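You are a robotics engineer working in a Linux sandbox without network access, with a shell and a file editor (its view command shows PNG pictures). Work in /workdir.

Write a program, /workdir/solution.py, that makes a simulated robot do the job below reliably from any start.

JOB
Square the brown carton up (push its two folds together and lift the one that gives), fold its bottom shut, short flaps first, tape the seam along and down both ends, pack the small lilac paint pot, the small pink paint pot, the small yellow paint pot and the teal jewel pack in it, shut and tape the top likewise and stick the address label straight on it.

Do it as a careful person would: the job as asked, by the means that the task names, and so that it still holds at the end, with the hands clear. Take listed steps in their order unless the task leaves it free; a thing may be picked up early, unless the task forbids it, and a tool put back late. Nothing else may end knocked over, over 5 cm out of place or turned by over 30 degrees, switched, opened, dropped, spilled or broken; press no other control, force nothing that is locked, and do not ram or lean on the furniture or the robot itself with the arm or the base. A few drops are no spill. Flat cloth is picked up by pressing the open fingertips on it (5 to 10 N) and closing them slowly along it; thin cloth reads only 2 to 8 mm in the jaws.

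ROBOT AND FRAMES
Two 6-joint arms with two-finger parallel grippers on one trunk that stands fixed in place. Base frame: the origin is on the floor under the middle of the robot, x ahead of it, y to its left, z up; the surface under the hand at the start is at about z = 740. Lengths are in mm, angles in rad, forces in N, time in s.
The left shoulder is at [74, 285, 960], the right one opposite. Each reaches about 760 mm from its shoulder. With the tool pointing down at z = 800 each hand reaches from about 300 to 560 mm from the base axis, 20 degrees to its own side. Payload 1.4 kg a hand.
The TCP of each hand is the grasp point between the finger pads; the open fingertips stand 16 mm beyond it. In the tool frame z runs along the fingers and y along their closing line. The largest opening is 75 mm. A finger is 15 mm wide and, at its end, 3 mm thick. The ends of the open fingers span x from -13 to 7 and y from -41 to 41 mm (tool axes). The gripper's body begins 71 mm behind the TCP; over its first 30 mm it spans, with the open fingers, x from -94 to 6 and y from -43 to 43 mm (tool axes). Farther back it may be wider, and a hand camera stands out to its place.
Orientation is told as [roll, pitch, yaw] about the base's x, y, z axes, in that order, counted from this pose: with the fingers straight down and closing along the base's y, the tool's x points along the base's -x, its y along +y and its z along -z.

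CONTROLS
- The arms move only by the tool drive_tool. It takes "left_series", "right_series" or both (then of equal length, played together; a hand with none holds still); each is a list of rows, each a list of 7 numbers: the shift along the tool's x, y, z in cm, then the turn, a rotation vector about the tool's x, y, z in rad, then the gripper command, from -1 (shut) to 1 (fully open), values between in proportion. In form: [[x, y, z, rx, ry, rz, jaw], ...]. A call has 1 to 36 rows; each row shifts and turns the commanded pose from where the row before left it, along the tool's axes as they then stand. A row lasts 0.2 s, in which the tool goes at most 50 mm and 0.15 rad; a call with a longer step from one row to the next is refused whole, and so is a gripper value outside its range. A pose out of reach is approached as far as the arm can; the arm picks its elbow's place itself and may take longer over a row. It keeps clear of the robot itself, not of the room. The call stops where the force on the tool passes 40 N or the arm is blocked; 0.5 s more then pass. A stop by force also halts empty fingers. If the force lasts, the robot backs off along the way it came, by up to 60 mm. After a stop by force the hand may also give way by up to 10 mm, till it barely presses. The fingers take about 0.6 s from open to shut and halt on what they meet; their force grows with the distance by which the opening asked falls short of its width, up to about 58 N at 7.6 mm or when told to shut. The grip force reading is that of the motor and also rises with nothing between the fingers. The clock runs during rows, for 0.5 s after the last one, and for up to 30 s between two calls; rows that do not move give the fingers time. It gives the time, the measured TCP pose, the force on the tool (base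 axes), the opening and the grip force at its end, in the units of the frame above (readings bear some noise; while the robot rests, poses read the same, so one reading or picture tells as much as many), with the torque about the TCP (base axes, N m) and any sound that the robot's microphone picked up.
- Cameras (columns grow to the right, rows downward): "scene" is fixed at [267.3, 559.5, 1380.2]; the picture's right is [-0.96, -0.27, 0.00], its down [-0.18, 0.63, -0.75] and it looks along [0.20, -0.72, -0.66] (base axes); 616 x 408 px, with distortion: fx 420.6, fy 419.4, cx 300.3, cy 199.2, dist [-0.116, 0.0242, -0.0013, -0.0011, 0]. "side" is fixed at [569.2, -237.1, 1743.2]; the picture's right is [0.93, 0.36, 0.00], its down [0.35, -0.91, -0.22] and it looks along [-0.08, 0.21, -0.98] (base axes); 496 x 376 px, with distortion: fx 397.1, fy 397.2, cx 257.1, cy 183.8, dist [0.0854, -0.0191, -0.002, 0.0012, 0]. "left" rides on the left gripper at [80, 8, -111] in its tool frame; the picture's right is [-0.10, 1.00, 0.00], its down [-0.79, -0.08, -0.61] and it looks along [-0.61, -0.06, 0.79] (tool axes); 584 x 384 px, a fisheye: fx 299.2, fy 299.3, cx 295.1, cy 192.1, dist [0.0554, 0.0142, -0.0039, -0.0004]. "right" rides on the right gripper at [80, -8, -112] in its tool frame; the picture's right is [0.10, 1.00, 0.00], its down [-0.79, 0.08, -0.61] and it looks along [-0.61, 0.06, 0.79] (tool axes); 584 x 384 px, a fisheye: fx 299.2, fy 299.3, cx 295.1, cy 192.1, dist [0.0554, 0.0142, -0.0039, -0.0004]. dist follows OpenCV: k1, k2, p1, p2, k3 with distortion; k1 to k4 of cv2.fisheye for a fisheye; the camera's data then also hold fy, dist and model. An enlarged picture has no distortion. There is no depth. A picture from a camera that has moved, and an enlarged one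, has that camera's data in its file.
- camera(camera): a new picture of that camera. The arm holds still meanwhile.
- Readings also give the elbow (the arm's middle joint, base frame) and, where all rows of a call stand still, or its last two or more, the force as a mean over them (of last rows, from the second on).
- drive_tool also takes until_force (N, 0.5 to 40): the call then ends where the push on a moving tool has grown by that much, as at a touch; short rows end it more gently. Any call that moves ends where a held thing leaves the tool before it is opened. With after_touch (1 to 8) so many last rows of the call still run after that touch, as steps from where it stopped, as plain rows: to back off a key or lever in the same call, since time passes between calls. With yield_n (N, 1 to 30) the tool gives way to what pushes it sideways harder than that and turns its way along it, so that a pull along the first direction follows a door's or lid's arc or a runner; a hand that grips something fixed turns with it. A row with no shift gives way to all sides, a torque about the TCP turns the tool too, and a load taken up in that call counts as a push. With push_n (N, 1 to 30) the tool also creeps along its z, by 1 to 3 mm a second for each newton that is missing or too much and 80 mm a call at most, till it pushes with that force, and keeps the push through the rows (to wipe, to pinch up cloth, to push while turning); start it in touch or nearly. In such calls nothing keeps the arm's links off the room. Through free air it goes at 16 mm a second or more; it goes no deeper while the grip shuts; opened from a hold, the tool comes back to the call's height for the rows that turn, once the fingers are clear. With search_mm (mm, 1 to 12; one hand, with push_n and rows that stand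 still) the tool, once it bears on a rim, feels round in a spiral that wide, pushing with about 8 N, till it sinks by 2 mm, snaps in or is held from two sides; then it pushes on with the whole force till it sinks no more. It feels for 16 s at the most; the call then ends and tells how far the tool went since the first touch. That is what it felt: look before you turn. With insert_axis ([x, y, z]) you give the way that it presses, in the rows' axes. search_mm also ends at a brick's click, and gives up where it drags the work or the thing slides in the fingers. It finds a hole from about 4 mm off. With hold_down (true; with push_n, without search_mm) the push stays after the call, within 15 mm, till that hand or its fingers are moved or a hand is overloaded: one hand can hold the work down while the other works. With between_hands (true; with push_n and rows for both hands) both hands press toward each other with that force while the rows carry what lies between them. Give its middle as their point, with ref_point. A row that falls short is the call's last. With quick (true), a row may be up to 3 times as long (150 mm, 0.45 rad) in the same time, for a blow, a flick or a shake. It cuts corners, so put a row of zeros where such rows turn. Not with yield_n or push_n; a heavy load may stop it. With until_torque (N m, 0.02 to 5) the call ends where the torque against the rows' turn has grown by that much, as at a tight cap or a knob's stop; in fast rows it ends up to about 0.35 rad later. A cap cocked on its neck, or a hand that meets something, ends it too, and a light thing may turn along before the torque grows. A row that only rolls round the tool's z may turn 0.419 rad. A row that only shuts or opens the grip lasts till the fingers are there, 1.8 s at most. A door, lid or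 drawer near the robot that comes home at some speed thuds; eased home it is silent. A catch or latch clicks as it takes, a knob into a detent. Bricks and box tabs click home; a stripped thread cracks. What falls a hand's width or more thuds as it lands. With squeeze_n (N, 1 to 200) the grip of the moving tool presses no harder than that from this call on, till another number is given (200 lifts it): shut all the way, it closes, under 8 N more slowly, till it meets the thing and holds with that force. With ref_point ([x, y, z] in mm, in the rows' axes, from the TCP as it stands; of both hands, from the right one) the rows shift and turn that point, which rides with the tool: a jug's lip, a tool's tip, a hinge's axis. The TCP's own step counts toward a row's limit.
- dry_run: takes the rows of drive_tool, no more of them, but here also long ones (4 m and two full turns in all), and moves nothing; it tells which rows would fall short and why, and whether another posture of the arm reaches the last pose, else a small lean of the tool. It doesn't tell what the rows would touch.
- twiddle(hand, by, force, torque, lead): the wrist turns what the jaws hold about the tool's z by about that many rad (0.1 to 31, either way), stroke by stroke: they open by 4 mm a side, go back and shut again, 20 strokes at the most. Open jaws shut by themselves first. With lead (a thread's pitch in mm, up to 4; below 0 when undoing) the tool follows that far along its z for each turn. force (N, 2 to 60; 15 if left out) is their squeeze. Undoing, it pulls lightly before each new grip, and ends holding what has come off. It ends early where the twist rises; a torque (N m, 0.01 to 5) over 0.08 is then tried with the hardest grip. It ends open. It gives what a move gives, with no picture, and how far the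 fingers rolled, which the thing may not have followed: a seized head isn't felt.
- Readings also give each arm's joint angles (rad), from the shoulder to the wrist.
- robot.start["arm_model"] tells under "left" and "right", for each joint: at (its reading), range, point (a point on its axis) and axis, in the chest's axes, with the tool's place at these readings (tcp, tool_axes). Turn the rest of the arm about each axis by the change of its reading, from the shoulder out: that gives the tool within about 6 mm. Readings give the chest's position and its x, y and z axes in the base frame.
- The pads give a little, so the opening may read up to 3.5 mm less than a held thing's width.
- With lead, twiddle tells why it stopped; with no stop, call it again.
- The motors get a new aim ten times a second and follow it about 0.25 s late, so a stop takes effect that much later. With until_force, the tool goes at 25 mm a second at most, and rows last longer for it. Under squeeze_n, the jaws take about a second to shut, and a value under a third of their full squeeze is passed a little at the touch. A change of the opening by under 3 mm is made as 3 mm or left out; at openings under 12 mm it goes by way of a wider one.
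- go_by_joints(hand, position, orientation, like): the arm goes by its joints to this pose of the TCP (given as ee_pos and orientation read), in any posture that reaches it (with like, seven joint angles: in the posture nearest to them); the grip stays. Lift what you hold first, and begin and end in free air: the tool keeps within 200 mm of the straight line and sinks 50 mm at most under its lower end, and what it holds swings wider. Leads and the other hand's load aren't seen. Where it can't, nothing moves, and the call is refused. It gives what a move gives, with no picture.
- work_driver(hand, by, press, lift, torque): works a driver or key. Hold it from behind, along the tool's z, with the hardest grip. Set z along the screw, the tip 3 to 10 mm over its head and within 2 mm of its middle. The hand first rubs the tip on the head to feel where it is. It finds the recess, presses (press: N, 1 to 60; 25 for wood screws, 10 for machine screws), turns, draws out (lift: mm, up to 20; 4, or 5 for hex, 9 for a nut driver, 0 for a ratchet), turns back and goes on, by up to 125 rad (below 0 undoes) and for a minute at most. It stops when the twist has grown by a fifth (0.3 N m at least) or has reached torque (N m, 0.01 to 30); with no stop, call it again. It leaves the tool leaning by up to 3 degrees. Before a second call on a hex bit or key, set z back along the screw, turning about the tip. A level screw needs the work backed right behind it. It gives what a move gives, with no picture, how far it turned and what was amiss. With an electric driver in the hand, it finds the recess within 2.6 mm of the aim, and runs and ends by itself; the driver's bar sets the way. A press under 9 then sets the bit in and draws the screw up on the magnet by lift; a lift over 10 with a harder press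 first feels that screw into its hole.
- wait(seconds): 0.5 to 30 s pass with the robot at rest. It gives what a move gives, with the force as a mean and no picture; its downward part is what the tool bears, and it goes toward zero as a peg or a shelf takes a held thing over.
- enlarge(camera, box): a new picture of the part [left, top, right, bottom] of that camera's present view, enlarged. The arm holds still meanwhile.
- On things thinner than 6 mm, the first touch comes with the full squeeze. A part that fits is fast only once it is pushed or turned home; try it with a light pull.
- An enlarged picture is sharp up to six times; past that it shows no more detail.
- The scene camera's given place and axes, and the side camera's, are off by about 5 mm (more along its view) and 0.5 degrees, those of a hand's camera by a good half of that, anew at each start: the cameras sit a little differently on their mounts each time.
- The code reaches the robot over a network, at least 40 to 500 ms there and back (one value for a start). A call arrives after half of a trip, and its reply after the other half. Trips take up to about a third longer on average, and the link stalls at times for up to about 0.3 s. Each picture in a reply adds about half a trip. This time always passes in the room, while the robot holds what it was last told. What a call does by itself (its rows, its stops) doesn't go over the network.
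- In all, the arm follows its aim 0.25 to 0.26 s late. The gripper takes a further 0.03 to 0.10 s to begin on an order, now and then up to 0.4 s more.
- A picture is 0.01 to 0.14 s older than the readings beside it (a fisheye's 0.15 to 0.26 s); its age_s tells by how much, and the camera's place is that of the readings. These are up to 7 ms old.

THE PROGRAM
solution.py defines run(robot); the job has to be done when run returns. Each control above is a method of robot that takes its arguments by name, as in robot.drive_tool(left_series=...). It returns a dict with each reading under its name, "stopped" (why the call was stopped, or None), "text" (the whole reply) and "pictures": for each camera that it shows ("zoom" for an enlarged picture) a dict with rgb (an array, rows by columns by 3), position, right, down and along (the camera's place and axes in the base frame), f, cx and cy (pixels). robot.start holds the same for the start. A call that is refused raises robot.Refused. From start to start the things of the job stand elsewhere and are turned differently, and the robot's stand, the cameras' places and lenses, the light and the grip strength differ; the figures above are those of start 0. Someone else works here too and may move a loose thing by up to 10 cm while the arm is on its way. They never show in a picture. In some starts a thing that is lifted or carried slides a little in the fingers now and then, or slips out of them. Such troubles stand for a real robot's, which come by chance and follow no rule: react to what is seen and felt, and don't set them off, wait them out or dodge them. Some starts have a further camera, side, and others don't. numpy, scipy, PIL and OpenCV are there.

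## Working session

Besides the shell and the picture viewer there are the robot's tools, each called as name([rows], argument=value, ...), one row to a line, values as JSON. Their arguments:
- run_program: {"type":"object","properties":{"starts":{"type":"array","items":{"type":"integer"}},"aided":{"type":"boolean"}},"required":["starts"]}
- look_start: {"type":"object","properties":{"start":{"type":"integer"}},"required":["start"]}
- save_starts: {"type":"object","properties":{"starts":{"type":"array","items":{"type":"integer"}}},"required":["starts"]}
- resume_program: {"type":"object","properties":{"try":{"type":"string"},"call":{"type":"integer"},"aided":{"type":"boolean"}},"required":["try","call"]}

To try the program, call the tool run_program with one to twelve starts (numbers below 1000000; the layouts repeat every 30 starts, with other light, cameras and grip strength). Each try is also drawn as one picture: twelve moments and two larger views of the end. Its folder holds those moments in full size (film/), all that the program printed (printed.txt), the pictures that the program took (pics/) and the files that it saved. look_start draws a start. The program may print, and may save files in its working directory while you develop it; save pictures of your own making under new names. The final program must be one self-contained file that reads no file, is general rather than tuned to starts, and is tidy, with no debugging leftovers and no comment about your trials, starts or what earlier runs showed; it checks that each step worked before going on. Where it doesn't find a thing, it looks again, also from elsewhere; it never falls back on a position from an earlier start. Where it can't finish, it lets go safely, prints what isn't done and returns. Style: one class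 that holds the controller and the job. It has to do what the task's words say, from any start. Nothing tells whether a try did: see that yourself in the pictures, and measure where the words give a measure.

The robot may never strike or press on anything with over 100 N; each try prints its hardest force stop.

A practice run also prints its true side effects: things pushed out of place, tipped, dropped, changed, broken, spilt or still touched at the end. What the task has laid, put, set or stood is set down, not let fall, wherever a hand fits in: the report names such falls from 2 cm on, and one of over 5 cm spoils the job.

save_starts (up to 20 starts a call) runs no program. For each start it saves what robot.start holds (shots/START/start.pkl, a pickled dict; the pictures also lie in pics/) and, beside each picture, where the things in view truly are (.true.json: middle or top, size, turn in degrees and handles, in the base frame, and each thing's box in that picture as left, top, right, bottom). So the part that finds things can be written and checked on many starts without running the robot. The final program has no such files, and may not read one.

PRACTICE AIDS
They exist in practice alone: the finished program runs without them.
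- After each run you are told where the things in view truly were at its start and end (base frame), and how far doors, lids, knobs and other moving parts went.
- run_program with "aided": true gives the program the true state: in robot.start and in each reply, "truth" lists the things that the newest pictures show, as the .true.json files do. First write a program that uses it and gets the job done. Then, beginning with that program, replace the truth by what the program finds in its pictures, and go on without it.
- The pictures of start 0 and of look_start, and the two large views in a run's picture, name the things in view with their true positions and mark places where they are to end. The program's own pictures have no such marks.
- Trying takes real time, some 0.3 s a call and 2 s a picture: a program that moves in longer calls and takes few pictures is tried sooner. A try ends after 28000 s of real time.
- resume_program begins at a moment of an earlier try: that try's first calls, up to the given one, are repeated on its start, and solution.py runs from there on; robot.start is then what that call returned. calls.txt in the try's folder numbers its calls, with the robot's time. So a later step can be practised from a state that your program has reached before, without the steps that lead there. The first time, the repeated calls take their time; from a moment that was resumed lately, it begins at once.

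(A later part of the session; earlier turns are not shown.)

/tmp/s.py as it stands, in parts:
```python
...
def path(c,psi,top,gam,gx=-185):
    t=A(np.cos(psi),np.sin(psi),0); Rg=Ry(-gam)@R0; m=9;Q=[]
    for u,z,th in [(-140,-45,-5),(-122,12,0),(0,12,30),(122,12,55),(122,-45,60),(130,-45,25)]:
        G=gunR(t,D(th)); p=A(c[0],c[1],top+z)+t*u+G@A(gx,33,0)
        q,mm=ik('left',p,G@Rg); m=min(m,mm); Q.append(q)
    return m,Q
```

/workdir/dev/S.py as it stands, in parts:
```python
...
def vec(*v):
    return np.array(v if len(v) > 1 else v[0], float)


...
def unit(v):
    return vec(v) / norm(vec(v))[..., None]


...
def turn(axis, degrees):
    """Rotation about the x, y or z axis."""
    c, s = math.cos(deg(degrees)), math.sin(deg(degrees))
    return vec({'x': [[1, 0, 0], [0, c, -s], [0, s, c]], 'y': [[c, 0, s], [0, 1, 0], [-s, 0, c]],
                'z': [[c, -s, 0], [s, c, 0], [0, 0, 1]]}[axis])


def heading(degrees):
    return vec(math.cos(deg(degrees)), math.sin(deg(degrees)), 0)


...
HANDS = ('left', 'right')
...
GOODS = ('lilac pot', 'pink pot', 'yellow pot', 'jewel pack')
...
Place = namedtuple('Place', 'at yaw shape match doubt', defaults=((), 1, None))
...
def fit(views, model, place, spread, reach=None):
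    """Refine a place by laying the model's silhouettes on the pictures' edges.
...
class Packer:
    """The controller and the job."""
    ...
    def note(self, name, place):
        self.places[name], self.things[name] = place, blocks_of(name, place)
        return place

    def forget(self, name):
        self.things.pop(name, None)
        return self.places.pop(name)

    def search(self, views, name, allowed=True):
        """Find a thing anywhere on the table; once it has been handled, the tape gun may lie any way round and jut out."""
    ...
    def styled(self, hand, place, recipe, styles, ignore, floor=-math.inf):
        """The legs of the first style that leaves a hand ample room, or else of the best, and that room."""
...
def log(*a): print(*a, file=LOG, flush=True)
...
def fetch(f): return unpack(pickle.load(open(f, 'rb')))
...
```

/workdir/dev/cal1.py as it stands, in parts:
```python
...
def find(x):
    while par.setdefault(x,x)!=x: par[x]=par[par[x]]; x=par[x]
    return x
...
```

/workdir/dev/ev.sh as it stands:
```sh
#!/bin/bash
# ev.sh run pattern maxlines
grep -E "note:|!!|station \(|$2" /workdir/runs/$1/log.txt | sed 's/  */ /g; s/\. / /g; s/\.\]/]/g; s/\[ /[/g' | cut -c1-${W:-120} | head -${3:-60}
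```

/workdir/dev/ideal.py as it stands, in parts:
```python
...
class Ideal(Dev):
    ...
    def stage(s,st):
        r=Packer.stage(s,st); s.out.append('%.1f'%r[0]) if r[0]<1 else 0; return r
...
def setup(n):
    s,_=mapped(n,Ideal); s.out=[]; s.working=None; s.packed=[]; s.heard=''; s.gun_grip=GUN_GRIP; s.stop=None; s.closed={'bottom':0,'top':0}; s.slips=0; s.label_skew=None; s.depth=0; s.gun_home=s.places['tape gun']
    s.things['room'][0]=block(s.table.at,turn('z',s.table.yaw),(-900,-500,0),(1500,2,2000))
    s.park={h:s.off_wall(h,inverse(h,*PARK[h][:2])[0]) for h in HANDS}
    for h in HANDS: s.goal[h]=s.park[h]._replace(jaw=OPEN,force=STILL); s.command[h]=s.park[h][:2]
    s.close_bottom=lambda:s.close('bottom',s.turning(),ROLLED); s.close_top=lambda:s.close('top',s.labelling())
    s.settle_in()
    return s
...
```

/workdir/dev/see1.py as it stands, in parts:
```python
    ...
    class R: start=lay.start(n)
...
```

```bash
cd /workdir; W=150 dev/ev.sh 126_start157 "saw carton|bring|leg|T:" 400 | sed -n '/saw carton/,$p' | head -50
```

```text
#163 saw carton (464 66 105°) [917 100 -1 -1 0 -1] m0.90 err [-7.7 -11.2] 0.3°
#163 T: bw=100 lw=79 rw=79 ([472.0, 77.0, 911.0], -75.0) 90
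 station (400 3 90°) 
#163 t354 >>> bring (400 3 90°)
#169 saw carton (462 66 105°) [917 101 -3 -0 2 -0] m0.82 err [-10.1 -11.2] 0.0°
#169 T: bw=100 lw=79 rw=79 ([472.0, 77.0, 911.0], -75.0) 90
#170 leg 1 l err [-4 0 -3] F [1 0 3] w0 r err [-2 0 2] F [5 1 -1] w0 
#171 T: bw=100 lw=79 rw=79 ([472.0, 77.0, 911.0], -75.0) 90
#173 leg 2 l err [2 -0 2] F [-5 7 2] w0 r err [-2 1 -0] F [8 -4 0] w0 
#174 T: bw=100 lw=79 rw=79 ([475.0, 78.0, 911.0], -73.0) 90
#175 leg 3 l err [-6 -16 6] F [-4 2 1] w0 r err [-7 16 8] F [5 0 -1] w0 
#176 T: bw=104 lw=75 rw=75 ([482.0, 29.0, 911.0], -55.0) 90
#177 leg 4 l err [2 -1 -3] F [-1 -0 -4] w0 r err [-7 -1 -2] F [1 2 -4] w0 
#178 T: bw=104 lw=75 rw=75 ([482.0, 28.0, 911.0], -55.0) 90
#182 saw carton (484 12 126°) [917 104 3 -5 -0 2] m0.78 err [2.1 -15.5] 0.6°
#182 T: bw=104 lw=75 rw=75 ([482.0, 28.0, 911.0], -55.0) 90
 station (400 3 90°) 
#182 t382 >>> bring (400 3 90°)
#188 saw carton (480 13 126°) [917 105 1 -1 1 -0] m0.83 err [-2 -15.1] 0.9°
#188 T: bw=104 lw=75 rw=75 ([482.0, 28.0, 911.0], -55.0) 90
#189 leg 1 l err [-3 -1 -1] F [-4 2 1] w0 r err [-7 1 -4] F [8 0 -1] w0 
#190 T: bw=104 lw=75 rw=75 ([482.0, 28.0, 911.0], -55.0) 90
#192 leg 2 l err [10 -9 10] F [-4 4 2] w0 r err [-6 13 -1] F [8 -1 -2] w0 
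#193 T: bw=121 lw=58 rw=58 ([468.0, 44.0, 911.0], -34.0) 90
#194 leg 3 l err [-6 -15 7] F [-5 -2 1] w0 r err [-7 17 15] F [4 -0 -1] w0 
#195 T: bw=113 lw=67 rw=67 ([482.0, 35.0, 911.0], -32.0) 90
#196 leg 4 l err [2 -3 -1] F [0 -1 -2] w0 r err [-2 -1 2] F [4 2 -3] w0 
#197 T: bw=113 lw=67 ([482.0, 35.0, 911.0], -32.0) 90
#201 saw carton (494 18 149°) [917 109 -1 -2 2 -2] m0.75 err [11.6 -17.5] 0.7°
#201 T: bw=113 lw=67 ([482.0, 35.0, 911.0], -32.0) 90
 station (400 3 90°) 
#201 t407 >>> bring (400 3 90°)
#207 saw carton (493 17 149°) [917 114 -1 -1 -0 0] m0.83 err [11.3 -17.9] 0.9°
#207 T: bw=113 lw=67 rw=67 ([482.0, 35.0, 911.0], -32.0) 90
#208 leg 1 l err [-6 -2 -7] F [5 1 -2] w0 r err [0 -1 5] F [-2 -2 2] w0 
#209 T: bw=113 lw=67 rw=67 ([482.0, 35.0, 911.0], -32.0) 90
#211 leg 2 l err [-9 -10 -7] F [7 2 -2] w0 r err [4 12 12] F [-4 -5 2] w0 
#212 T: bw=125 lw=54 rw=54 ([467.0, 44.0, 911.0], -20.0) 90
#213 leg 3 l err [-19 -12 3] F [-5 2 1] w0 r err [7 17 15] F [-2 -5 0] w0 
#214 T: bw=133 lw=46 rw=46 ([451.0, 59.0, 911.0], -47.0) 90
#215 leg 4 l err [2 -2 8] F [-7 -0 0] w0 r err [1 -2 1] F [3 2 -2] w0 
#216 T: bw=113 lw=66 rw=66 ([460.0, 31.0, 911.0], -55.0) 90
#220 saw carton (465 4 125°) [917 114 -2 -1 -2 1] m0.78 err [5.2 -27 ] 0.4°
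#220 T: bw=113 lw=66 rw=66 ([460.0, 31.0, 911.0], -55.0) 90
#227 saw carton (462 4 126°) [917 113 -2 0 -0 -1] m0.75 err [2.1 -27 ] 0.6°
#227 T: bw=113 lw=66 rw=66 ([460.0, 31.0, 911.0], -55.0) 90
#228 leg 1 l err [-2 -2 -2] F [-1 3 2] w0 r err [-6 1 -2] F [7 0 -1] w0 
#229 T: bw=113 lw=66 rw=66 ([461.0, 30.0, 911.0], -55.0) 90
#231 leg 2 l err [4 -16 13] F [-3 4 1] w0 r err [-10 15 -2] F [7 0 -1] w0 
#232 T: bw=115 lw=64 rw=64 ([492.0, 44.0, 911.0], -29.0) 90
```

```bash
cd /workdir; cat > dev/br.py <<'E'
import glob,re,sys
for f in sorted(glob.glob('/workdir/runs/1[0-9][0-9]_start*/log.txt')):
    t=open(f).read()
    a=t.find('== saved square'); 
    if a<0: continue
    b=t.find('== saved fold_shorts',a); seg=t[a:b if b>0 else a+9000]
    first=re.findall(r'saw carton \((.*?)\) \[(.*?)\]',t[:a])[-1]
    o=''
    for m in re.finditer(r'> (bring \(.*?\)|spread)(.*?)(?=t\d+ >|$)',seg,re.S):
        l=re.search(r'leg 3 l err \[(.*?)\].*? r err \[(.*?)\]',m.group(2)); s=re.findall(r'saw carton \((.*?)\) \[(.*?)\]',m.group(2))
        o+=' | '+m.group(1).replace('bring ','')+(' e%d' % (float(l.group(2).split()[1])-float(l.group(1).split()[1])) if l else '')+(' >'+s[-1][0]+' o'+s[-1][1].replace('.','').split()[1] if s else '')
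    print(f.split('/')[-2].replace('_start','/'),first[0],'o'+first[1].replace('.','').split()[1],o[:170])
E
python3 dev/br.py | awk '{if (index($0,"|")) print; else n++} END{print n, "stayed"}'; grep -n "def position" -A28 src/g_goods.py
```

```text
100/20 494 45 88° o82  | (400 18 90°) e0 >405 18 91° o85
100/22 520 -25 87° o87  | (400 2 90°) e-1 >406 3 92° o100
100/23 528 -38 87° o83  | (400 1 90°) e-2 >405 -1 90° o91
100/25 496 -89 70° o82  | (400 -16 90°) e-2 >405 -14 89° o85
100/27 553 -48 77° o81  | (400 20 90°) e-4 >408 24 92° o90
100/28 486 24 72° o82  | (400 19 90°) e-2 >405 20 92° o93
100/29 509 56 104° o85  | (400 19 90°) e-1 >404 18 89° o93
100/39 491 -39 85° o85  | (400 1 90°) e-3 >406 2 91° o90
100/40 526 90 110° o84  | (400 1 90°) e-1 >403 0 90° o86
100/42 497 110 102° o81  | (400 45 95°) e0 >404 47 95° o88
100/44 500 113 102° o87  | (425 45 90°) e-2 >430 44 90° o90
100/48 522 -65 103° o89  | (400 -16 90°) e-4 >406 -17 90° o92
103/64 494 130 112° o96  | (425 20 95°) e-1 >428 18 96° o96
103/67 475 79 99° o86  | (400 3 90°) e1 >403 2 90° o90
103/71 477 -37 74° o84  | (400 1 90°) e-1 >402 -0 92° o89
103/77 496 -29 79° o85  | (400 4 90°) e-3 >404 3 92° o89
103/79 465 -16 74° o81  | (400 19 90°) e0 >401 20 92° o88
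103/81 508 103 95° o84  | (400 45 95°) e1 >401 45 96° o88
103/84 528 9 100° o92  | (400 19 90°) e-1 >401 23 90° o95
103/93 586 -30 81° o89  | (400 1 90°) e-1 >401 6 91° o90
112/100 536 74 120° o96  | (400 2 90°) e-1 >401 4 87° o96
112/102 502 99 97° o89  | (400 45 90°) e0 >405 43 92° o91
112/104 504 121 103° o89  | (425 45 90°) e-2 >428 41 90° o87
112/108 523 -64 110° o95  | (400 -17 90°) e29 >352 -10 121° o106 | (400 -17 90°) e0 >396 -13 91° o103
112/110 496 45 92° o87  | (400 19 90°) e-2 >405 25 91° o91
112/112 501 -52 106° o96  | (400 1 90°) e34 >515 -33 120° o111 | (400 1 90°) e32 >520 -15 133° o112 | (400 1 90°) e-4 >405 2 92° o102
112/113 514 62 107° o88  | (400 2 90°) e0 >405 -0 90° o93
112/99 508 -35 82° o81  | (400 -1 90°) e-3 >407 1 92° o89
119/125 526 38 91° o87  | (400 20 90°) e-4 >405 14 90° o86
119/126 503 107 91° o82  | (425 45 90°) e1 >430 46 91° o90
119/127 474 77 99° o89  | (400 1 90°) e0 >404 0 90° o90
119/128 508 17 94° o88  | (400 20 90°) e-4 >404 20 89° o88
119/129 472 -45 85° o89  | (400 -1 90°) e-3 >407 2 91° o94
119/130 532 23 115° o101  | (400 1 90°) e0 >402 11 86° o95
119/131 549 139 98° o94  | (400 2 90°) e-1 >404 2 91° o95
119/132 508 98 96° o87  | (400 45 90°) e-1 >403 48 90° o88
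119/133 494 21 93° o88  | (400 19 90°) e-1 >405 20 90° o94
119/134 518 128 100° o88  | (425 45 90°) e-3 >429 42 91° o89
119/136 542 -3 79° o88  | (400 19 90°) e-2 >405 19 91° o93
119/137 468 -32 79° o81  | (400 3 90°) e-4 >402 3 90° o87
 stayed
217:    def position(self, name, mover, ideal, swings, tasks, feet, sweep=(), lane=NOTHING):
218-        """Clear a place at which some tasks can be done, and have the mover bring a thing there."""
219-        for bonus in (70, 100, 130, 160, 200, 250, 300, 300):
220-            station, stop = self.choose_station(name, ideal, swings, tasks, feet, sweep, lane, bonus)
221-            way = self.on_the_way(name, self.places[name], stop, (), 9) + self.on_the_way(name, stop, station, sweep, 9)
222-            self.make_room(self.rehearse(name, station, tasks, GOODS)[1], sum(way, []))
223-            if station is self.places[name]:
224-                return
225-            mover(stop)
226-Traceback (most recent call last):
  File "/workdir/dev/br.py", line 7, in <module>
    first=re.findall(r'saw carton \((.*?)\) \[(.*?)\]',t[:a])[-1]
          ~~~~~~~~~~~~~~~~~~~~~~~~~~~~~~~~~~~~~~~~~~~~~~~~~~~^^^^
IndexError: list index out of range
```

```bash
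cd /workdir; grep -n "def standing_carton" -A22 src/b_see.py; grep -n "def lying\|def flat_blank\|def blank" -A16 src/b_see.py | head -40; grep -n "^KINDS" -A12 src/b_see.py; grep -n "def fit" -A50 src/b_see.py | head -70; grep -n "def blocks_of" -A26 src/b_see.py
```

```text
201:def standing_carton(rim, opening, *flaps):
202-    """The flaps at the upper end, in the order: right, far, left, near, as seen along x."""
203-    faces = []
204-    for k, ((a, b, out), angle) in enumerate(zip(walls(opening), flaps)):
205-        hinge, slot = UP * (rim - 4 * (k % 2)), unit(b - a) * 2
206-        tip = hinge + FLAP * (UP * math.cos(deg(angle)) - out * math.sin(deg(angle)))
207-        faces += [vec([a + UP * TABLE, b + UP * TABLE, b + hinge, a + hinge]) + out * BOARD,
208-                  vec([a + slot + hinge, b - slot + hinge, b - slot + tip, a + slot + tip]) + out * BOARD * .7]
209-    return [('brown', vec(faces) - WIDTH / 2 * heading(180 - opening))]
210-
211-
212-def lying_blocks(opening):
213-    shift, rise = WIDTH * heading(180 - opening)[:2]
214-    return [((min(shift, 0) - 114, -127, TABLE), (max(shift, 0) + 114, 127, TABLE + 9 + rise))]
215-
216-
217-def standing_blocks(rim, opening, *flaps):
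218-    shear, long, short = abs(heading(opening)[0]) * WIDTH / 2, heading(min(flaps[::2])), heading(min(flaps[1::2]))
219-    x, y = 114 + shear + FLAP * max(0, -short[1]), 79 + FLAP * max(0, -long[1])
220-    return [((-x, -y, TABLE), (x, y, rim + 2 + FLAP * max(0, long[0], short[0])))]
221-
222-
223-# For each kind of thing: its pattern, the yaws to try, its model, how far its yaw and shape may be off from one
194:def lying_carton(opening):
195-    """x runs from the middle of the wall that it lies on toward the fold that stays down."""
196-    depth = (HEIGHT / 2 + FLAP) * UP
197-    faces = vec([vec([a - depth, b - depth, b + depth, a + depth]) + out * BOARD for a, b, out in walls(opening)])
198-    return [('brown', faces[..., [0, 2, 1]] + UP * (TABLE + BOARD + .8))]
199-
200-
201-def standing_carton(rim, opening, *flaps):
202-    """The flaps at the upper end, in the order: right, far, left, near, as seen along x."""
203-    faces = []
204-    for k, ((a, b, out), angle) in enumerate(zip(walls(opening), flaps)):
205-        hinge, slot = UP * (rim - 4 * (k % 2)), unit(b - a) * 2
206-        tip = hinge + FLAP * (UP * math.cos(deg(angle)) - out * math.sin(deg(angle)))
207-        faces += [vec([a + UP * TABLE, b + UP * TABLE, b + hinge, a + hinge]) + out * BOARD,
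208-                  vec([a + slot + hinge, b - slot + hinge, b - slot + tip, a + slot + tip]) + out * BOARD * .7]
209-    return [('brown', vec(faces) - WIDTH / 2 * heading(180 - opening))]
210-
--
212:def lying_blocks(opening):
213-    shift, rise = WIDTH * heading(180 - opening)[:2]
214-    return [((min(shift, 0) - 114, -127, TABLE), (max(shift, 0) + 114, 127, TABLE + 9 + rise))]
215-
216-
217-def standing_blocks(rim, opening, *flaps):
218-    shear, long, short = abs(heading(opening)[0]) * WIDTH / 2, heading(min(flaps[::2])), heading(min(flaps[1::2]))
219-    x, y = 114 + shear + FLAP * max(0, -short[1]), 79 + FLAP * max(0, -long[1])
220-    return [((-x, -y, TABLE), (x, y, rim + 2 + FLAP * max(0, long[0], short[0])))]
221-
222-
223-# For each kind of thing: its pattern, the yaws to try, its model, how far its yaw and shape may be off from one
224-# look to the next, the blocks (low, high) that it fills, and the least share of its outline that has to match.
225-Kind = namedtuple('Kind', 'marks yaws model spread blocks least', defaults=[.5])
226-KINDS = {f'{colour} pot': Kind([(colour, 778, ring(10)), ('white', 778, ring(20))], [0],
227-                               lambda colour=colour: [(colour, flat(ring(16, count=20), 778.5))], (.01,),
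228-                               lambda: [((-21, -21, TABLE), (21, 21, 778))]) for colour in ('lilac', 'pink', 'yellow')}
226:KINDS = {f'{colour} pot': Kind([(colour, 778, ring(10)), ('white', 778, ring(20))], [0],
227-                               lambda colour=colour: [(colour, flat(ring(16, count=20), 778.5))], (.01,),
228-                               lambda: [((-21, -21, TABLE), (21, 21, 778))]) for colour in ('lilac', 'pink', 'yellow')}
229:KINDS['jewel pack'] = Kind(
230-    [('teal', 766, lattice((-31, 31), (-18, 0, 18))), ('teal', 750, lattice((-28, 0, 28), (-15, 15)))], range(0, 180, 10),
231-    lambda: [('teal', slab(-35, 35, -22.5, 22.5, TABLE, 766))], (8,), lambda: [((-35, -23, TABLE), (35, 23, 766))], .38)
232:KINDS['label'] = Kind(
233-    [('white', 815, lattice((-52, -25, 0, 25, 52), (-33, 33))),
234-     ('dark', 815, np.vstack([lattice((-15, 20, 55), (-48, 48)), lattice([70], (-30, 0, 30))]))], range(-60, 80, 6),
235-    lambda: [('white', flat([(-58, -38.5), (58, -38.5), (58, 38.5), (-58, 38.5)], 815.5))], (4,),
236-    lambda: [((-36, -60, TABLE), (88, 60, 815)), ((-57, -38, 813), (0, 38, 816))], .28)
237:KINDS['tape gun'] = Kind(
238-    [('red', 795, ring(24, -105, 60)), ('red', 772, lattice(range(-285, -170, 20), (28, 38)))], range(-40, 130, 4),
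239-    lambda: [('red', flat(ring(37, -105, 60, 20), 794)), ('red', slab(-293, -164.5, 23.5, 43.5, 752, 786))], (4,),
240-    lambda: [((-295, 22, TABLE), (-160, 44, 786)), ((-160, 5, TABLE), (-50, 114, 798)), ((-60, -13, TABLE), (13, 50, 795))])
241:KINDS['blank'] = Kind(
242-    [('brown', 748, lattice(range(-248, 110, 43), (-114, 0, 114))),
243-     ('green', TABLE, np.vstack([lattice(range(-248, 110, 43), (-140, 140)), lattice((-275, 125), range(-100, 101, 40))]))],
244-    range(30, 210, 4), lying_carton, (4, 3), lying_blocks)
245:KINDS['carton'] = Kind(None, None, standing_carton, (5, .01, 3, 8, 8, 8, 8), standing_blocks)
246:KINDS['upended carton'] = Kind(None, None, lambda: [('brown', slab(-100, 78, -78.5, 78.5, TABLE, 967))], (5,),
247-                               lambda: [((-102, -80, TABLE), (80, 80, 968))])
248:KINDS['card'] = Kind(
249-    [('white', 755, lattice([7], range(-200, 201, 40))), ('white', 960, lattice([150], range(-200, 201, 40))),
250-     ('green', TABLE, np.vstack([lattice([-12], range(-200, 201, 40)), lattice((0, 20), (-228, 228))]))], range(-40, 90, 3),
251-    lambda: [('white', vec([[(0, -213, 746), (168, -213, 983), (168, 213, 983), (0, 213, 746)]]))], (4,),
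252-    lambda: [((x - 2, -214, TABLE), (175, 214, TABLE + 6 + (x + 28) * 1.41)) for x in range(0, 168, 28)], .2)
253-
254-
255-def blocks_of(name, place):
256-    return [block(place.at, turn('z', place.yaw), *box) for box in KINDS[name].blocks(*place.shape)]
257-
258-
259-HANDLE, ROLLER = vec(-197, 33, 765), vec(0, 0, 769)      # in the frame of the lying gun
260-GUN_GRIP = HANDLE - 5 * UP, aim(180, -1)                 # the left hand's pose on it, once it has sagged
147:def fit(views, model, place, spread, reach=None):
148-    """Refine a place by laying the model's silhouettes on the pictures' edges.
149-
150-    model(*shape) gives (colour, faces) pairs in the thing's frame; spread is how far x and y, the yaw and each
151-    number of the shape may be off.
152-    """
153-    spread, moved = vec(spread[0], *spread), 0
154-    for share in (1, 1, .7, .5, .35, .25, 0, 0):
155-        own, _, offsets, _, match = edge_terms(views, model, place, max(3, (reach or 1.5 * spread[0]) * share))
156-        doubt = np.linalg.inv(own.T @ own + np.diag(spread ** -2))
157-        step = doubt @ (own.T @ offsets - moved / spread ** 2)
158-        place, moved = nudged(place, step), moved + step
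159-    return place._replace(match=match, doubt=np.sqrt(np.diag(doubt)))
160-
161-
162-def ring(radius, x=0, y=0, count=12):
163-    angles = np.arange(count) * 2 * math.pi / count
164-    return np.c_[x + radius * np.cos(angles), y + radius * np.sin(angles)]
165-
166-
167-def lattice(xs, ys):
168-    return vec(list(itertools.product(xs, ys)))
169-
170-
171-def flat(points, z):
172-    return np.c_[points, np.full(len(points), z)][None]
173-
174-
175-def slab(x0, x1, y0, y1, low, high):
176-    """The faces of a box."""
177-    plan = [(x0, y0), (x1, y0), (x1, y1), (x0, y1)]
178-    sides = [[(*a, low), (*b, low), (*b, high), (*a, high)] for a, b in zip(plan, plan[1:] + plan[:1])]
179-    return np.vstack([flat(plan, high), sides])
180-
181-
182-LENGTH, WIDTH, HEIGHT, FLAP, BOARD = 220, 150, 101, 76, 3.5      # the carton's inside, and its flaps
183-RIM = {'bottom': TABLE + FLAP + HEIGHT, 'top': TABLE + 2 + HEIGHT}      # of the long flaps' hinges, by the end that is up
184-BOTTOM_UP, UPRIGHT = (RIM['bottom'], 90, 90, 90, 90, 90), (RIM['top'], 90, 0, 0, 0, 0)      # shapes, with the bottom shut
185-
186-
187-def walls(opening):
188-    """For each wall of the carton's cross-section, a long one first: its ends and its outward normal."""
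189-    along, across = vec(LENGTH, 0, 0), WIDTH * heading(180 - opening)
190-    corners = -along / 2 + vec([0 * along, along, along + across, across])
191-    return [(a, b, np.cross(unit(b - a), UP)) for a, b in zip(corners, np.roll(corners, -1, 0))]
192-
193-
194-def lying_carton(opening):
195-    """x runs from the middle of the wall that it lies on toward the fold that stays down."""
196-    depth = (HEIGHT / 2 + FLAP) * UP
197-    faces = vec([vec([a - depth, b - depth, b + depth, a + depth]) + out * BOARD for a, b, out in walls(opening)])
255:def blocks_of(name, place):
256-    return [block(place.at, turn('z', place.yaw), *box) for box in KINDS[name].blocks(*place.shape)]
257-
258-
259-HANDLE, ROLLER = vec(-197, 33, 765), vec(0, 0, 769)      # in the frame of the lying gun
260-GUN_GRIP = HANDLE - 5 * UP, aim(180, -1)                 # the left hand's pose on it, once it has sagged
261-GUN_TILTS = 5, 15, 25, -5, 35, -15
262-FLOOR = TABLE + 2 * BOARD + .5
263-
264-
265-def held_gun(pitch, rise):
266-    return [(colour, (faces - HANDLE) @ turn('y', pitch).T + HANDLE + rise * UP) for colour, faces in KINDS['tape gun'].model()]
267-
268-
269-def cargo_of(name, place, pose):
270-    """Points all round a thing, in the axes of the tool that holds it."""
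271-    points = shell(blocks_of(name, place))
272-    return np.c_[(points[:, :3] - pose[0]) @ pose[1], points[:, 3]]
273-
274-
275-def gun_cargo(p, R):
276-    return cargo_of('tape gun', Place(STILL, 0), (p, R))
277-
278-
279-def hold_of(name, place, pose):
280-    """The middle of a thing's foot and points all round it, in the axes of the tool that holds it."""
281-    return (place.at + TABLE * UP - pose[0]) @ pose[1], cargo_of(name, place, pose)
```

```bash
cd /workdir; cat > v/pin1.py <<'E'
import sys,glob,re,os; sys.path.insert(0,'../dev')
from S import *
for d in sorted(glob.glob('/workdir/runs/12[56]_start*'))+sorted(glob.glob('/workdir/runs/119_start*')):
    t=open(d+'/log.txt').read()
    for m in re.finditer(r'> tip_up\n(?:.*\n)*?#\d+   saw blank \((\S+) (\S+) (\S+)°\) \[(\d+)\.\].*\n(?:.*\n)*?#(\d+)   leg 2 l err \[(.*?)\].*? r err \[(.*?)\]',t):
        x,y,yaw,o,n=map(float,m.groups()[:5]); n=int(n)
        fs=[f for f in sorted(glob.glob(d+'/views/*.pkl')) if n<int(os.path.basename(f)[:3])<=n+5]
        if not fs: continue
        vs=[fetch(f) for f in fs]; T={}
        for v,tt in vs: T.update(tt)
        views=[v for v,_ in vs]; tr=T.get('brown carton left wall',{}).get('now')
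        p=Place(vec(x,y,0),yaw,(o,))
        a=fit(views,lying_carton,p,(6,4,3)); b=fit(views,lying_carton,a,(6,4,6))
        nv=[v for v in views if v.name!='side']; c=fit(nv,lying_carton,fit(nv,lying_carton,p,(6,4,3)),(6,4,6))
        print(d[-12:],'o',o,'dz',float(m.group(6).split()[2])-float(m.group(7).split()[2]),'true',tr,'fit %.1f m%.2f  again %.1f m%.2f d%.1f | noside %.1f'%(a.shape[0],a.match,b.shape[0],b.match,b.doubt[3],c.shape[0]),''.join(v.name[:2] for v in views))
E
cd v; export OMP_NUM_THREADS=1; time python3 pin1.py
```

```text
/125_start45 o 93.0 dz -2.0 true 92.4 fit 93.2 m0.79  again 93.2 m0.80 d0.2 | noside 93.2 scsileri
126_start135 o 94.0 dz -5.0 true 92.4 fit 93.7 m0.77  again 94.1 m0.69 d0.3 | noside 94.1 scsileri
126_start150 o 93.0 dz -6.0 true 95.7 fit 95.5 m0.83  again 95.7 m0.83 d0.6 | noside 96.8 scsileri
126_start151 o 93.0 dz 0.0 true 92.6 fit 92.0 m0.84  again 91.9 m0.84 d0.2 | noside 92.0 scsileri
126_start152 o 93.0 dz 1.0 true 91.4 fit 91.1 m0.74  again 91.0 m0.75 d0.3 | noside 91.2 scsileri
126_start153 o 93.0 dz -4.0 true 93.8 fit 93.0 m0.80  again 93.0 m0.80 d0.3 | noside 92.8 scsileri
126_start154 o 94.0 dz 6.0 true 86.3 fit 89.0 m0.76  again 88.7 m0.83 d1.2 | noside 91.2 scsileri
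126_start154 o 74.0 dz 0.0 true 77.2 fit 77.2 m0.85  again 77.1 m0.84 d0.7 | noside 77.3 scsileri
126_start154 o 93.0 dz -8.0 true 93.4 fit 93.2 m0.80  again 93.1 m0.80 d0.6 | noside 93.2 scsileri
126_start155 o 93.0 dz 1.0 true 92.2 fit 93.1 m0.83  again 93.2 m0.82 d0.3 | noside 91.7 scsileri
126_start156 o 88.0 dz 8.0 true 80.2 fit 81.3 m0.82  again 81.0 m0.82 d0.5 | noside 81.1 scsileri
126_start156 o 52.0 dz -2.0 true 18.1 fit 52.0 m0.04  again 52.4 m0.04 d5.9 | noside 52.4 sc
126_start156 o 90.0 dz 6.0 true 84.1 fit 85.2 m0.88  again 85.0 m0.87 d0.6 | noside 85.0 scsileri
126_start156 o 59.0 dz -11.0 true 17.3 fit 60.9 m0.15  again 65.1 m0.21 d1.7 | noside 65.1 sc
126_start157 o 93.0 dz 3.0 true 88.9 fit 90.8 m0.53  again 90.6 m0.54 d0.9 | noside 91.0 scsileri
126_start158 o 94.0 dz 2.0 true 90.8 fit 90.5 m0.77  again 90.3 m0.77 d0.3 | noside 90.3 scsileri
126_start159 o 93.0 dz 0.0 true 92.6 fit 90.6 m0.78  again 90.5 m0.77 d0.3 | noside 91.0 scsileri
/126_start75 o 93.0 dz -7.0 true 93.1 fit 93.7 m0.65  again 93.9 m0.68 d0.3 | noside 93.6 scsileri
/126_start75 o 83.0 dz -1.0 true 80.8 fit 82.7 m0.56  again 82.8 m0.52 d0.4 | noside 83.4 scsileri
119_start125 o 94.0 dz -2.0 true None fit 93.0 m0.90  again 93.0 m0.90 d0.2 | noside 93.0 scsileri
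119_start126 o 93.0 dz -5.0 true None fit 95.0 m0.77  again 95.1 m0.76 d0.3 | noside 95.5 scsileri
119_start127 o 93.0 dz 0.0 true None fit 92.7 m0.62  again 92.6 m0.61 d0.7 | noside 90.7 scsileri
119_start128 o 91.0 dz 0.0 true None fit 91.4 m0.78  again 91.5 m0.71 d0.3 | noside 92.5 scsileri
119_start129 o 93.0 dz 0.0 true None fit 91.7 m0.83  again 91.4 m0.85 d0.3 | noside 91.9 scsileri
119_start130 o 92.0 dz 8.0 true None fit 84.6 m0.75  again 84.1 m0.71 d0.3 | noside 83.7 scsileri
119_start130 o 80.0 dz 10.0 true None fit 77.2 m0.74  again 77.1 m0.72 d0.3 | noside 77.4 scsileri
119_start130 o 78.0 dz 10.0 true None fit 76.5 m0.61  again 76.4 m0.61 d0.3 | noside 76.5 scsileri
119_start130 o 92.0 dz 5.0 true None fit 87.5 m0.71  again 87.4 m0.69 d0.3 | noside 87.5 scsileri
119_start131 o 93.0 dz 4.0 true None fit 87.3 m0.66  again 87.0 m0.66 d0.3 | noside 87.0 scsileri
119_start131 o 77.0 dz -0.0 true None fit 78.1 m0.67  again 77.8 m0.63 d0.3 | noside 77.5 scsileri
119_start131 o 53.0 dz -24.0 true None fit 56.1 m0.11  again 62.7 m0.21 d0.3 | noside 62.5 scsileri
119_start131 o 89.0 dz -2.0 true None fit 87.5 m0.75  again 87.2 m0.72 d0.2 | noside 87.4 scsileri
119_start132 o 93.0 dz -4.0 true None fit 94.4 m0.69  again 94.3 m0.71 d0.4 | noside 94.9 scsileri
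119_start133 o 93.0 dz 0.0 true None fit 93.2 m0.78  again 93.2 m0.80 d0.6 | noside 91.9 scsileri
119_start134 o 93.0 dz -2.0 true None fit 93.3 m0.90  again 93.4 m0.88 d0.3 | noside 93.1 scsileri
119_start136 o 93.0 dz -3.0 true None fit 92.7 m0.84  again 92.0 m0.85 d0.3 | noside 92.2 scsileri
119_start137 o 93.0 dz -4.0 true None fit 95.2 m0.76  again 95.3 m0.76 d0.4 | noside 94.7 scsileri
real	0m6.274s
user	0m5.807s
sys	0m0.279s
```

```bash
cd /workdir; cat > v/st1.py <<'E'
import sys; sys.path.insert(0,'../dev')
from ideal import *
cases=[(18,523,-64,110,95,400,-17,90,'FAIL'),(22,501,-52,106,96,400,1,90,'FAIL'),(22,515,-33,120,111,400,1,90,'FAIL'),(7,464,66,105,100,400,3,90,'FAIL'),
(4,494,130,112,96,425,20,95,'ok'),(10,536,74,120,96,400,2,90,'ok'),(10,532,23,115,101,400,1,90,'ok'),(22,520,-15,133,112,400,1,90,'ok'),(18,352,-10,121,106,400,-17,90,'ok'),(25,496,-89,70,82,400,-16,90,'ok'),(27,553,-48,77,81,400,20,90,'ok'),(12,497,110,102,81,400,45,95,'ok'),(18,522,-65,103,89,400,-16,90,'ok')]
S={}
for n,x,y,yaw,o,X,Y,W,res in cases:
    s=S[n]=S.get(n) or setup(n)
    for k in ('blank',*GOODS):
        if k in s.places: s.forget(k)
    now=s.note('carton',Place(vec(x,y,0),yaw,(917,o,0,0,0,0)))
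    share,end,task=Packer.stage(s,now._replace(at=vec(X,Y,0),yaw=W)); t=''
    for h,(rec,sty) in task.items():
        legs,v=s.styled(h,now,rec,sty,('carton','table',*HANDS)); w=legs[2][0]; out=-unit(w.force); nrm=turn('z',(90-o)*(abs(out@heading(yaw))>.7))@out
        t+=' %s x·out %.2f x·n %.2f y·n %.2f room %.0f'%(h[0],out@w.R[:,0],nrm@w.R[:,0],nrm@w.R[:,1],v)
    print(n,yaw,o,res,'%.1f'%share,t)
E
cd v; export OMP_NUM_THREADS=1; time python3 st1.py 2>&1 | tail -15
```

```text
    s=S[n]=S.get(n) or setup(n)
                       ~~~~~^^^
  File "/workdir/v/../dev/ideal.py", line 53, in setup
    s,_=mapped(n,Ideal); s.out=[]; s.working=None; s.packed=[]; s.heard=''; s.gun_grip=GUN_GRIP; s.stop=None; s.closed={'bottom':0,'top':0}; s.slips=0; s.label_skew=None; s.depth=0; s.gun_home=s.places['tape gun']
        ~~~~~~^^^^^^^^^
  File "/workdir/v/../dev/see1.py", line 27, in mapped
    s,shots=packer(n,cls); s.__dict__.update(fetch(f'/workdir/v/map{n}.pkl')); return s,shots
            ~~~~~~^^^^^^^
  File "/workdir/v/../dev/see1.py", line 5, in packer
    shots,mount,T,fixed=raw(n)
                        ~~~^^^
  File "/workdir/v/../dev/see1.py", line 3, in raw
    def raw(n): return fetch(sorted(glob.glob(f'/workdir/runs/*_start{n}/shots.pkl'))[-1])
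                             ~~~~~~~~~~~~~~~~~~~~~~~~~~~~~~~~~~~~~~~~~~~~~~~~~~~~~~~~^^^^
IndexError: list index out of range
real	0m0.464s
user	0m0.420s
sys	0m0.036s
```

```bash
cd /workdir; ls v/map*.pkl | tr '\n' ' '; sed -n '/^def job/,$p' dev/ideal.py | cut -c1-220
```

```text
v/map0.pkl v/map1.pkl v/map10.pkl v/map11.pkl v/map12.pkl v/map13.pkl v/map15.pkl v/map15_old.pkl v/map2.pkl v/map24.pkl v/map3.pkl v/map4.pkl v/map5.pkl v/map6.pkl v/map7.pkl v/map8.pkl v/map9.pkl def job(n):
    s=setup(n); t0=time.process_time()
    for step in STEPS:
        try: getattr(s,step[0])(*step[1:])
        except Exception as e:
            s.out.append(f'FAILED {step[0]} {e!r} '+str([(f.name,f.lineno) for f in traceback.extract_tb(e.__traceback__) if f.name!='g'][-4:])); break
    return f'== {n}: sim {s.t:.0f} cpu {time.process_time()-t0:.0f}: '+'; '.join(k for k,_ in itertools.groupby(s.out)).replace(';   !','\n   !')
if __name__=='__main__':
    ns=[int(a) for a in sys.argv[1:] if a.isdigit()] or LAYS
    for r in pmap(job,ns): print(r)
```

```bash
cd /workdir/v; sed -i 's/s=S\[n\]=S.get(n) or setup(n)/m=n if n<14 else 0; s=S[m]=S.get(m) or setup(m)/; s/for k in (.blank.,\*GOODS):/for k in ("blank",*GOODS,*(("label","tape gun")*(n>13))):/' st1.py; export OMP_NUM_THREADS=1; time python3 st1.py 2>&1 | tail -15
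```

```text
18 110 95 FAIL 1.0  l x·out -0.10 x·n -0.17 y·n 0.63 room 54 r x·out -0.14 x·n -0.09 y·n -0.80 room 30
22 106 96 FAIL 1.0  l x·out -0.08 x·n -0.13 y·n 0.68 room 22 r x·out -0.10 x·n -0.03 y·n -0.76 room 34
22 120 111 FAIL 1.0  l x·out -0.11 x·n -0.43 y·n 0.76 room 58 r x·out -0.17 x·n 0.06 y·n -0.68 room 30
7 105 100 FAIL 1.0  l x·out -0.12 x·n -0.28 y·n 0.76 room 55 r x·out -0.09 x·n 0.07 y·n -0.70 room 58
4 112 96 ok 1.0  l x·out -0.12 x·n -0.22 y·n 0.76 room 62 r x·out -0.17 x·n -0.08 y·n -0.74 room 30
10 120 96 ok 1.0  l x·out -0.09 x·n -0.16 y·n 0.84 room 33 r x·out -0.12 x·n -0.06 y·n -0.78 room 34
10 115 101 ok 1.0  l x·out -0.08 x·n -0.17 y·n 0.73 room 16 r x·out -0.12 x·n -0.00 y·n -0.73 room 34
22 133 112 ok 0.8  l x·out -0.12 x·n -0.46 y·n 0.76 room 55 r x·out -0.23 x·n -0.05 y·n -0.56 room 23
18 121 106 ok 1.0  l x·out -0.16 x·n -0.42 y·n 0.74 room 18 r x·out -0.10 x·n 0.07 y·n -0.67 room 33
25 70 82 ok 1.0  l x·out -0.13 x·n -0.00 y·n 0.72 room 30 r x·out -0.13 x·n -0.25 y·n -0.76 room 55
27 77 81 ok 1.0  l x·out -0.16 x·n -0.01 y·n 0.72 room 22 r x·out -0.15 x·n -0.29 y·n -0.77 room 55
12 102 81 ok 1.0  l x·out -0.09 x·n 0.01 y·n 0.72 room 27 r x·out -0.11 x·n -0.21 y·n -0.87 room 45
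18 103 89 ok 1.0  l x·out -0.09 x·n -0.08 y·n 0.61 room 21 r x·out -0.11 x·n -0.12 y·n -0.82 room 33
real	0m1.797s
user	0m1.713s
sys	0m0.072s
```

```bash
cd /workdir; grep -n "pinches(\|self.sliding" src/*.py | cut -c1-200; grep -n "note:" runs/126_start152/log.txt | grep -v "heard: \(snap\|rip\)" | cut -c1-260; n=$(grep -n "note: 'force\|note: '.*N" runs/126_start152/log.txt | head -1 | cut -d: -f1); sed -n "$((n-12)),$((n+8))p" runs/126_start152/log.txt | sed 's/  */ /g; s/\. / /g; s/\.\]/]/g; s/\[ /[/g' | cut -c1-170
```

```text
src/i_fold.py:4:    def pinches(out, ahead):
src/i_fold.py:24:                task = {h: (self.sliding, [(end, out, R) for R in self.pinches(out, bearing((now.at + end.at) / 2 - BASE[h]) - yaw)])
src/k_pack.py:21:        return {h: (self.flipping, [(R, upended) for R in self.pinches(vec(0, SIDE[h], 0), bearing(vec(*WORK, 0) - BASE[h]) - 25)])
58:#115 note: 'stopped in row 3 (right hand): the held thing left the tool; the commanded pose is now the measured one' stopped in row 3 (right hand): the held thing left the tool; the commanded pose is now the measured one
59:#116 note: 'stopped (right hand): the held thing left the tool; the commanded pose is now the measured one' stopped (right hand): the held thing left the tool; the commanded pose is now the measured one
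563:#873 note: 'stopped in row 2 (left hand): the force on the tool passed its limit at 44 N (the readings are from after the stop); the commanded pose is now the measured one' stopped in row 2 (left hand): the force on the tool passed its limit at 44 N (the r
#861 t1366 >>>> choose_station carton (400 -17 28°) 70
 station (400 35 20°) stay
#861 t1366 >>>> fetch_gun
#861 t1366 >>>>> choose_station tape gun (409 463 70°) 70
 station (359 363 70°) 
#861 t1366 >>>>> swing_gun (359 363 70°)
#861 t1366 >>>>>> grasp_gun
#866 saw tape gun (306 373 88°) m0.80 err [-7 0] 0.7°
#867 leg 1 l err [-6 4 -2] F [-0 -1 2] w54 
#868 T: bb=90 lb=89 rb=89 bt=50 ft=42 lt=94 rt=88 None 90
#871 leg 2 l err [-5 -2 11] F [-1 5 29] w55 
#872 T: bb=90 lb=89 rb=89 bt=50 ft=42 lt=94 rt=88 None 90
#873 note: 'stopped in row 2 (left hand): the force on the tool passed its limit at 44 N (the readings are from after the stop); the commanded pose is now the measured on
#878 t1393 >>>>>> lay_gun (359 363 70°)
#887 saw tape gun (362 363 70°) m0.67 err [1.4 -2.6] 0.4°
#887 t1401 >>>>> choose_station tape gun (409 463 70°) 100
 station (362 363 70°) stay
#887 t1401 >>>>> grasp_gun
#891 saw tape gun (355 363 70°) m0.77 err [-5.2 -2.4] 0.1°
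#892 leg 1 l err [-7 6 -4] F [1 0 2] w55 
#893 T: bb=90 lb=89 bt=50 ft=42 lt=94 rt=88 None 90
```

```bash
cd /workdir; sed -n 1,150p src/j_tape.py; grep -E "^87[0-6] " runs/126_start152/calls.txt | cut -c1-200
```

```text
    # ------------------------------------------------------------ the tape gun
    # It lies with its handle toward the robot, but tapes only when held with the hand turned half round.
    # So it is first swung round on the table, to a rest where the hand can take it either way.

    @staticmethod
    def gripping(hand, azimuth, tilt):
        way = Way(HANDLE + vec(min(tilt, 0) * 1.5, 0, 0), aim(azimuth, tilt), 55, STILL)
        return [shifted(way, 75 * UP)], [shifted(way, 35 * UP)], [way]

    def hold_gun(self, p, R):
        """Note the left hand's pose in the frame of the gun that it holds."""
        self.gun_grip = p, R
        self.load['left'] = 4.3, (vec(-127, 33, 765) - p) @ R
        self.contact['left'] = (ROLLER - p) @ R
        self.cargo['left'] = gun_cargo(p, R)

    def holds_gun(self):
        """Whether the left hand still has it; if not, the hand makes way and the gun is looked for."""
        if self.load['left'] and not 18 < self.width('left') < 27:
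            self.drop_gun(self.gun_under_hand())
            self.inspect('tape gun', ['left'])
        return self.load['left'] is not None

    def gun_under_hand(self):
        (p, R), (grip, axes) = self.pose('left'), self.gun_grip
        yaw = bearing(R @ axes[0])
        return Place((p - turn('z', yaw) @ grip) * (1, 1, 0), yaw)

    def drop_gun(self, place):
        self.load['left'], self.cargo['left'], self.contact['left'] = None, None, 10 * UP
        self.gun_grip = GUN_GRIP
        self.move(left=Way(force=STILL), hold=1)
        self.grip('left', 55)
        self.note('tape gun', place)
        if self.goal['left'].p[2] < 900:
            self.move(left=shifted(self.goal['left'], 75 * UP), step=15)

    def grasp_gun(self, recipe, styles):
        """Take the gun by its handle and lift it a little; False if it does not come."""
        plan = self.approach('tape gun', {'left': (recipe, styles)})
        self.follow(plan, 1, step=15)
        self.settle('left')
        self.follow(plan, 2, step=6)
        self.settle('left', tries=1)
        self.grip('left', 0, squeeze_n=200)
        place, (p, R) = self.forget('tape gun'), self.pose('left')
        G, planned = turn('z', place.yaw), plan['left'][2][0]
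        self.hold_gun(((p - place.at) @ G) * (1, 0, 1) + HANDLE * (0, 1, 0), G.T @ planned.R)
        if 18 < self.width('left') < 27:
            self.move(left=shifted(self.goal['left'], 22 * UP), step=6, hold=2)
        return self.holds_gun()

    def lay_gun(self, place):
        grip, axes = self.gun_grip
        way = carried(place, [Way(vec(*grip[:2], max(grip[2], GUN_GRIP[0][2])), axes, 0, STILL)])[0]
        if self.holds_gun() and norm(self.goal['left'].p - way.p) > 30:
            with contextlib.suppress(Slipped):
                self.travel(left=shifted(way, 60 * UP))
        if self.holds_gun():
            self.move(left=shifted(way, 22 * UP), step=8)
            self.settle('left', tries=1)
            self.move(left=shifted(way, 2 * UP), step=6)
            self.relieve('left')
            self.drop_gun(place)

    def swing_gun(self, station):
        def carrying(hand, *style):
            legs = self.gripping(hand, *style)
            return (*legs, towed(legs[2][0], self.places['tape gun'], station))

        start = self.places['tape gun']
        if self.grasp_gun(carrying, [(0, tilt) for tilt in GUN_TILTS] + [(180, 6)]):
            way = Way(self.gun_grip[0] + 22 * UP, self.gun_grip[1], 0, STILL)
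            ways = carried(start, towed(way, start, station))
            for part in (ways[1:3], ways[3:]):
                self.move(left=part, step=14, swing=.07)
                if not self.holds_gun():
                    return
            self.lay_gun(station)
            self.locate('tape gun', ['left'])

    def fetch_gun(self):
        """Take the gun with the hand turned half round."""
        either = [{'left': (self.gripping, styles)} for styles in ([(180, 6)], [(0, tilt) for tilt in GUN_TILTS])]
        feet = vec([(-230, 33, 0), (-105, 90, 0), (-105, 20, 0), (-45, 20, 0)])
        yaw = 70 + self.table.yaw / 3 + self.inward[1] / 5
        ideal = Place(vec(310, 290 + self.table.yaw, 0) + self.inward - turn('z', yaw) @ HANDLE * (1, 1, 0), yaw)
        for _ in range(4):
            self.position('tape gun', self.swing_gun, ideal, range(-24, 17, 8), either, feet)
            self.gun_rest = self.places['tape gun']
            if self.grasp_gun(self.gripping, [(180, 6)]):
                return
        raise Trouble('the tape gun does not come up')

    def return_gun(self):
        """Put the gun back as it lay at first."""
        for _ in range(4):
            now = self.inspect('tape gun', ['left'])
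            if norm(now.at - self.gun_home.at) < 20 and abs(now.yaw - self.gun_home.yaw) < 8:
                return
            self.swing_gun(self.gun_rest if now.yaw > self.gun_rest.yaw + 20 else self.gun_home)
        raise Trouble('the tape gun is not back in its place')

    def feel_gun(self):
        """Measure how the gun sits in the hand; the scene camera has the last word on where its roller is.

        Returns whether it still sits as it was taken; if not, it has swung down in the fingers.
        """
        def sitting(pitch):
            rough = fit(views, held_gun, Place(STILL, 0, (pitch, 0)), (4, .5, 1, 4), 8)
            fine = fit(views[1:], held_gun, rough, (1, .7, 1, 3), 8)
            return rough.match + fine.match, fine

        (p, R), (grip, axes) = self.pose('left'), self.gun_grip
        views = [view._replace(at=grip + axes @ R.T @ (view.at - p), R=axes @ R.T @ view.R)
                 for view in map(self.look, ('left', 'scene'))]
        merit, place = sitting(1.5)
        firm = place.match > .36 and place.shape[1] - 1.6 * place.shape[0] > -4.5
        if not firm:
            merit, place = max(map(sitting, (4, 7, 10, *range(14, 47, 4))), key=lambda found: found[0])
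        if merit > .55:
            swung = turn('z', place.yaw) @ turn('y', place.shape[0])
            origin = place.at + turn('z', place.yaw) @ (HANDLE + place.shape[1] * UP) - swung @ HANDLE
            self.hold_gun((grip - origin) @ swung, swung.T @ axes)
        return firm

    def ready_gun(self):
        """Hold the gun over the carton; where it has swung in the fingers, take it anew."""
        for allowed in (0, 0, 12, 20, 20):
            if self.load['left'] is None:
                self.set_up(28, range(-12, 19, 6), [self.taping()])
                self.station = self.places['carton']
                self.fetch_gun()
            self.stand_by('right')
            with contextlib.suppress(Slipped):
                self.travel(hold=4, left=carried(self.places['carton'], self.rolling('left')[0])[0])
            if self.holds_gun():
                if self.feel_gun() or norm(rot_vector(self.gun_grip[1].T @ aim(180, 6))) < deg(allowed):
                    return
                self.lay_gun(self.gun_rest)
        raise Trouble('the tape gun does not stay in the fingers')

    # ------------------------------------------------------------ taping
    # The tape sticks only where the roller presses on the seam. It is heard to rip off the roll as it is laid,
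    # and to snap where the strip parts.

    def roller(self, x, z, tilt, ahead=0, down=0):
        """The way that has the roller's middle at x along the seam and z above it, the gun leaning ahead by the tilt."""
        grip, axes = self.gun_grip
        G = turn('y', tilt) @ vec([0, -1, 0], [0, 0, 1], [-1, 0, 0])
870 1381.5 s drive_tool
871 1383.4 s drive_tool
872 1383.6 s camera
873 1385.0 s drive_tool
874 1385.9 s go_by_joints
875 1387.8 s drive_tool
876 1389.8 s drive_tool
```

```bash
cd /workdir; cp -r src v/src_126; sed -n 1,60p src/k_pack.py
```

```text
    # ------------------------------------------------------------ turning over and packing

    @staticmethod
    def flipping(hand, R, upended):
        """Pinched near its near end, the carton swings down, is set on its far edge and rolls on onto its taped bottom.

        One that has come to stand on its far end is pinched at the same spot, and goes on from there.
        """
        out = vec(0, SIDE[hand], 0)

        def pinch(x, z, spin, gap=0, force=5.5):
            return touch(vec(x, 0, z) + out * (78.5 + gap), turn('y', spin) @ R, -out, -force * out)

        first, *lift = [(-15, 932, -25)] if upended else [(-85, 826, 0), (-70, 880, -5), (-40, 935, -15)]
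        arc = [(-15 + 220 * s, TABLE + 220 * c, 10) for c, s, _ in map(heading, (10, 20, 30, 38))]
        return ([shifted(pinch(*first, 35, 0), 12 * UP)], [pinch(*first, 12, 0)], [pinch(*first)],
                [pinch(*point) for point in (*lift, (-15, 972, -25), (-15, 972, 10))],
                [pinch(*point) for point in (*arc, (125, 880, 10), (125, 838, 10))], [pinch(125, 838, 10, 0, 0), pinch(125, 845, 10, 40, 0)])

    def turning(self, upended=False):
        return {h: (self.flipping, [(R, upended) for R in self.pinches(vec(0, SIDE[h], 0), bearing(vec(*WORK, 0) - BASE[h]) - 25)])
                for h in HANDS}

    def roll_over(self, name):
        """One try at turning the carton; notes the places at which it may then stand."""
        plan, place = self.approach(name, self.turning(name != 'carton')), self.places[name]
        self.follow(plan, 1, step=12)
        self.settle(*HANDS)
        self.follow(plan, 2, step=4, hold=2)
        self.follow(plan, 3, step=7, swing=.05, hold=3)
        if norm(self.pose('left')[0] - self.pose('right')[0]) < norm(self.goal['left'].p - self.goal['right'].p) - 18:
            self.move(**{h: shifted(self.goal[h], 40 * SIDE[h] * heading(place.yaw + 90), force=STILL) for h in HANDS})
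        else:
            self.follow(plan, 4, step=6, swing=.05, hold=3)
            self.follow(plan, 5, step=10)
        self.note('carton', Place(place.at + 38 * heading(place.yaw), place.yaw, UPRIGHT))
        self.note('upended carton', Place(place.at, place.yaw))

    def flip(self):
        """Turn the carton over, until it stands with its tape out of sight."""
        for tries_left in range(4, -1, -1):
            states = {name: self.places[name] for name in ('carton', 'upended carton') if name in self.places}
            name = self.tell_apart(states) if len(states) > 1 else next(iter(states))
            if name == 'carton' and self.places[name].shape[0] < 880:
                if not bottom_is_up(self.pictures_of(self.middle(name)), self.places[name]):
                    return
                self.note(name, self.places[name]._replace(shape=BOTTOM_UP))
            if tries_left:
                if name == 'carton':
                    self.set_up(25, range(-24, 25, 6), [self.turning()], sweep=ROLLED)
                self.roll_over(name)
        raise Trouble('the carton does not turn over')

    @staticmethod
    def lowering(hand, slot, hold, sideways, tilt):
        """The hand goes into the carton nearly upright, and leans there so that what it holds comes down at a slot."""
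        (foot, cargo), R = hold, lean(0, sideways, tilt)
        way = Way(vec(*slot, FLOOR + 3 - ((cargo[:, :3] - foot) @ R[2]).min()) - R @ foot, R, 0, STILL, cargo)
        down = [way._replace(p=vec(x, way.p[1] * share, way.p[2] + height), R=lean(0, sideways, upright))
                for x, share, height, upright in ((5, .3, 968 - way.p[2], 20), (6, .7, 88, 6),
```

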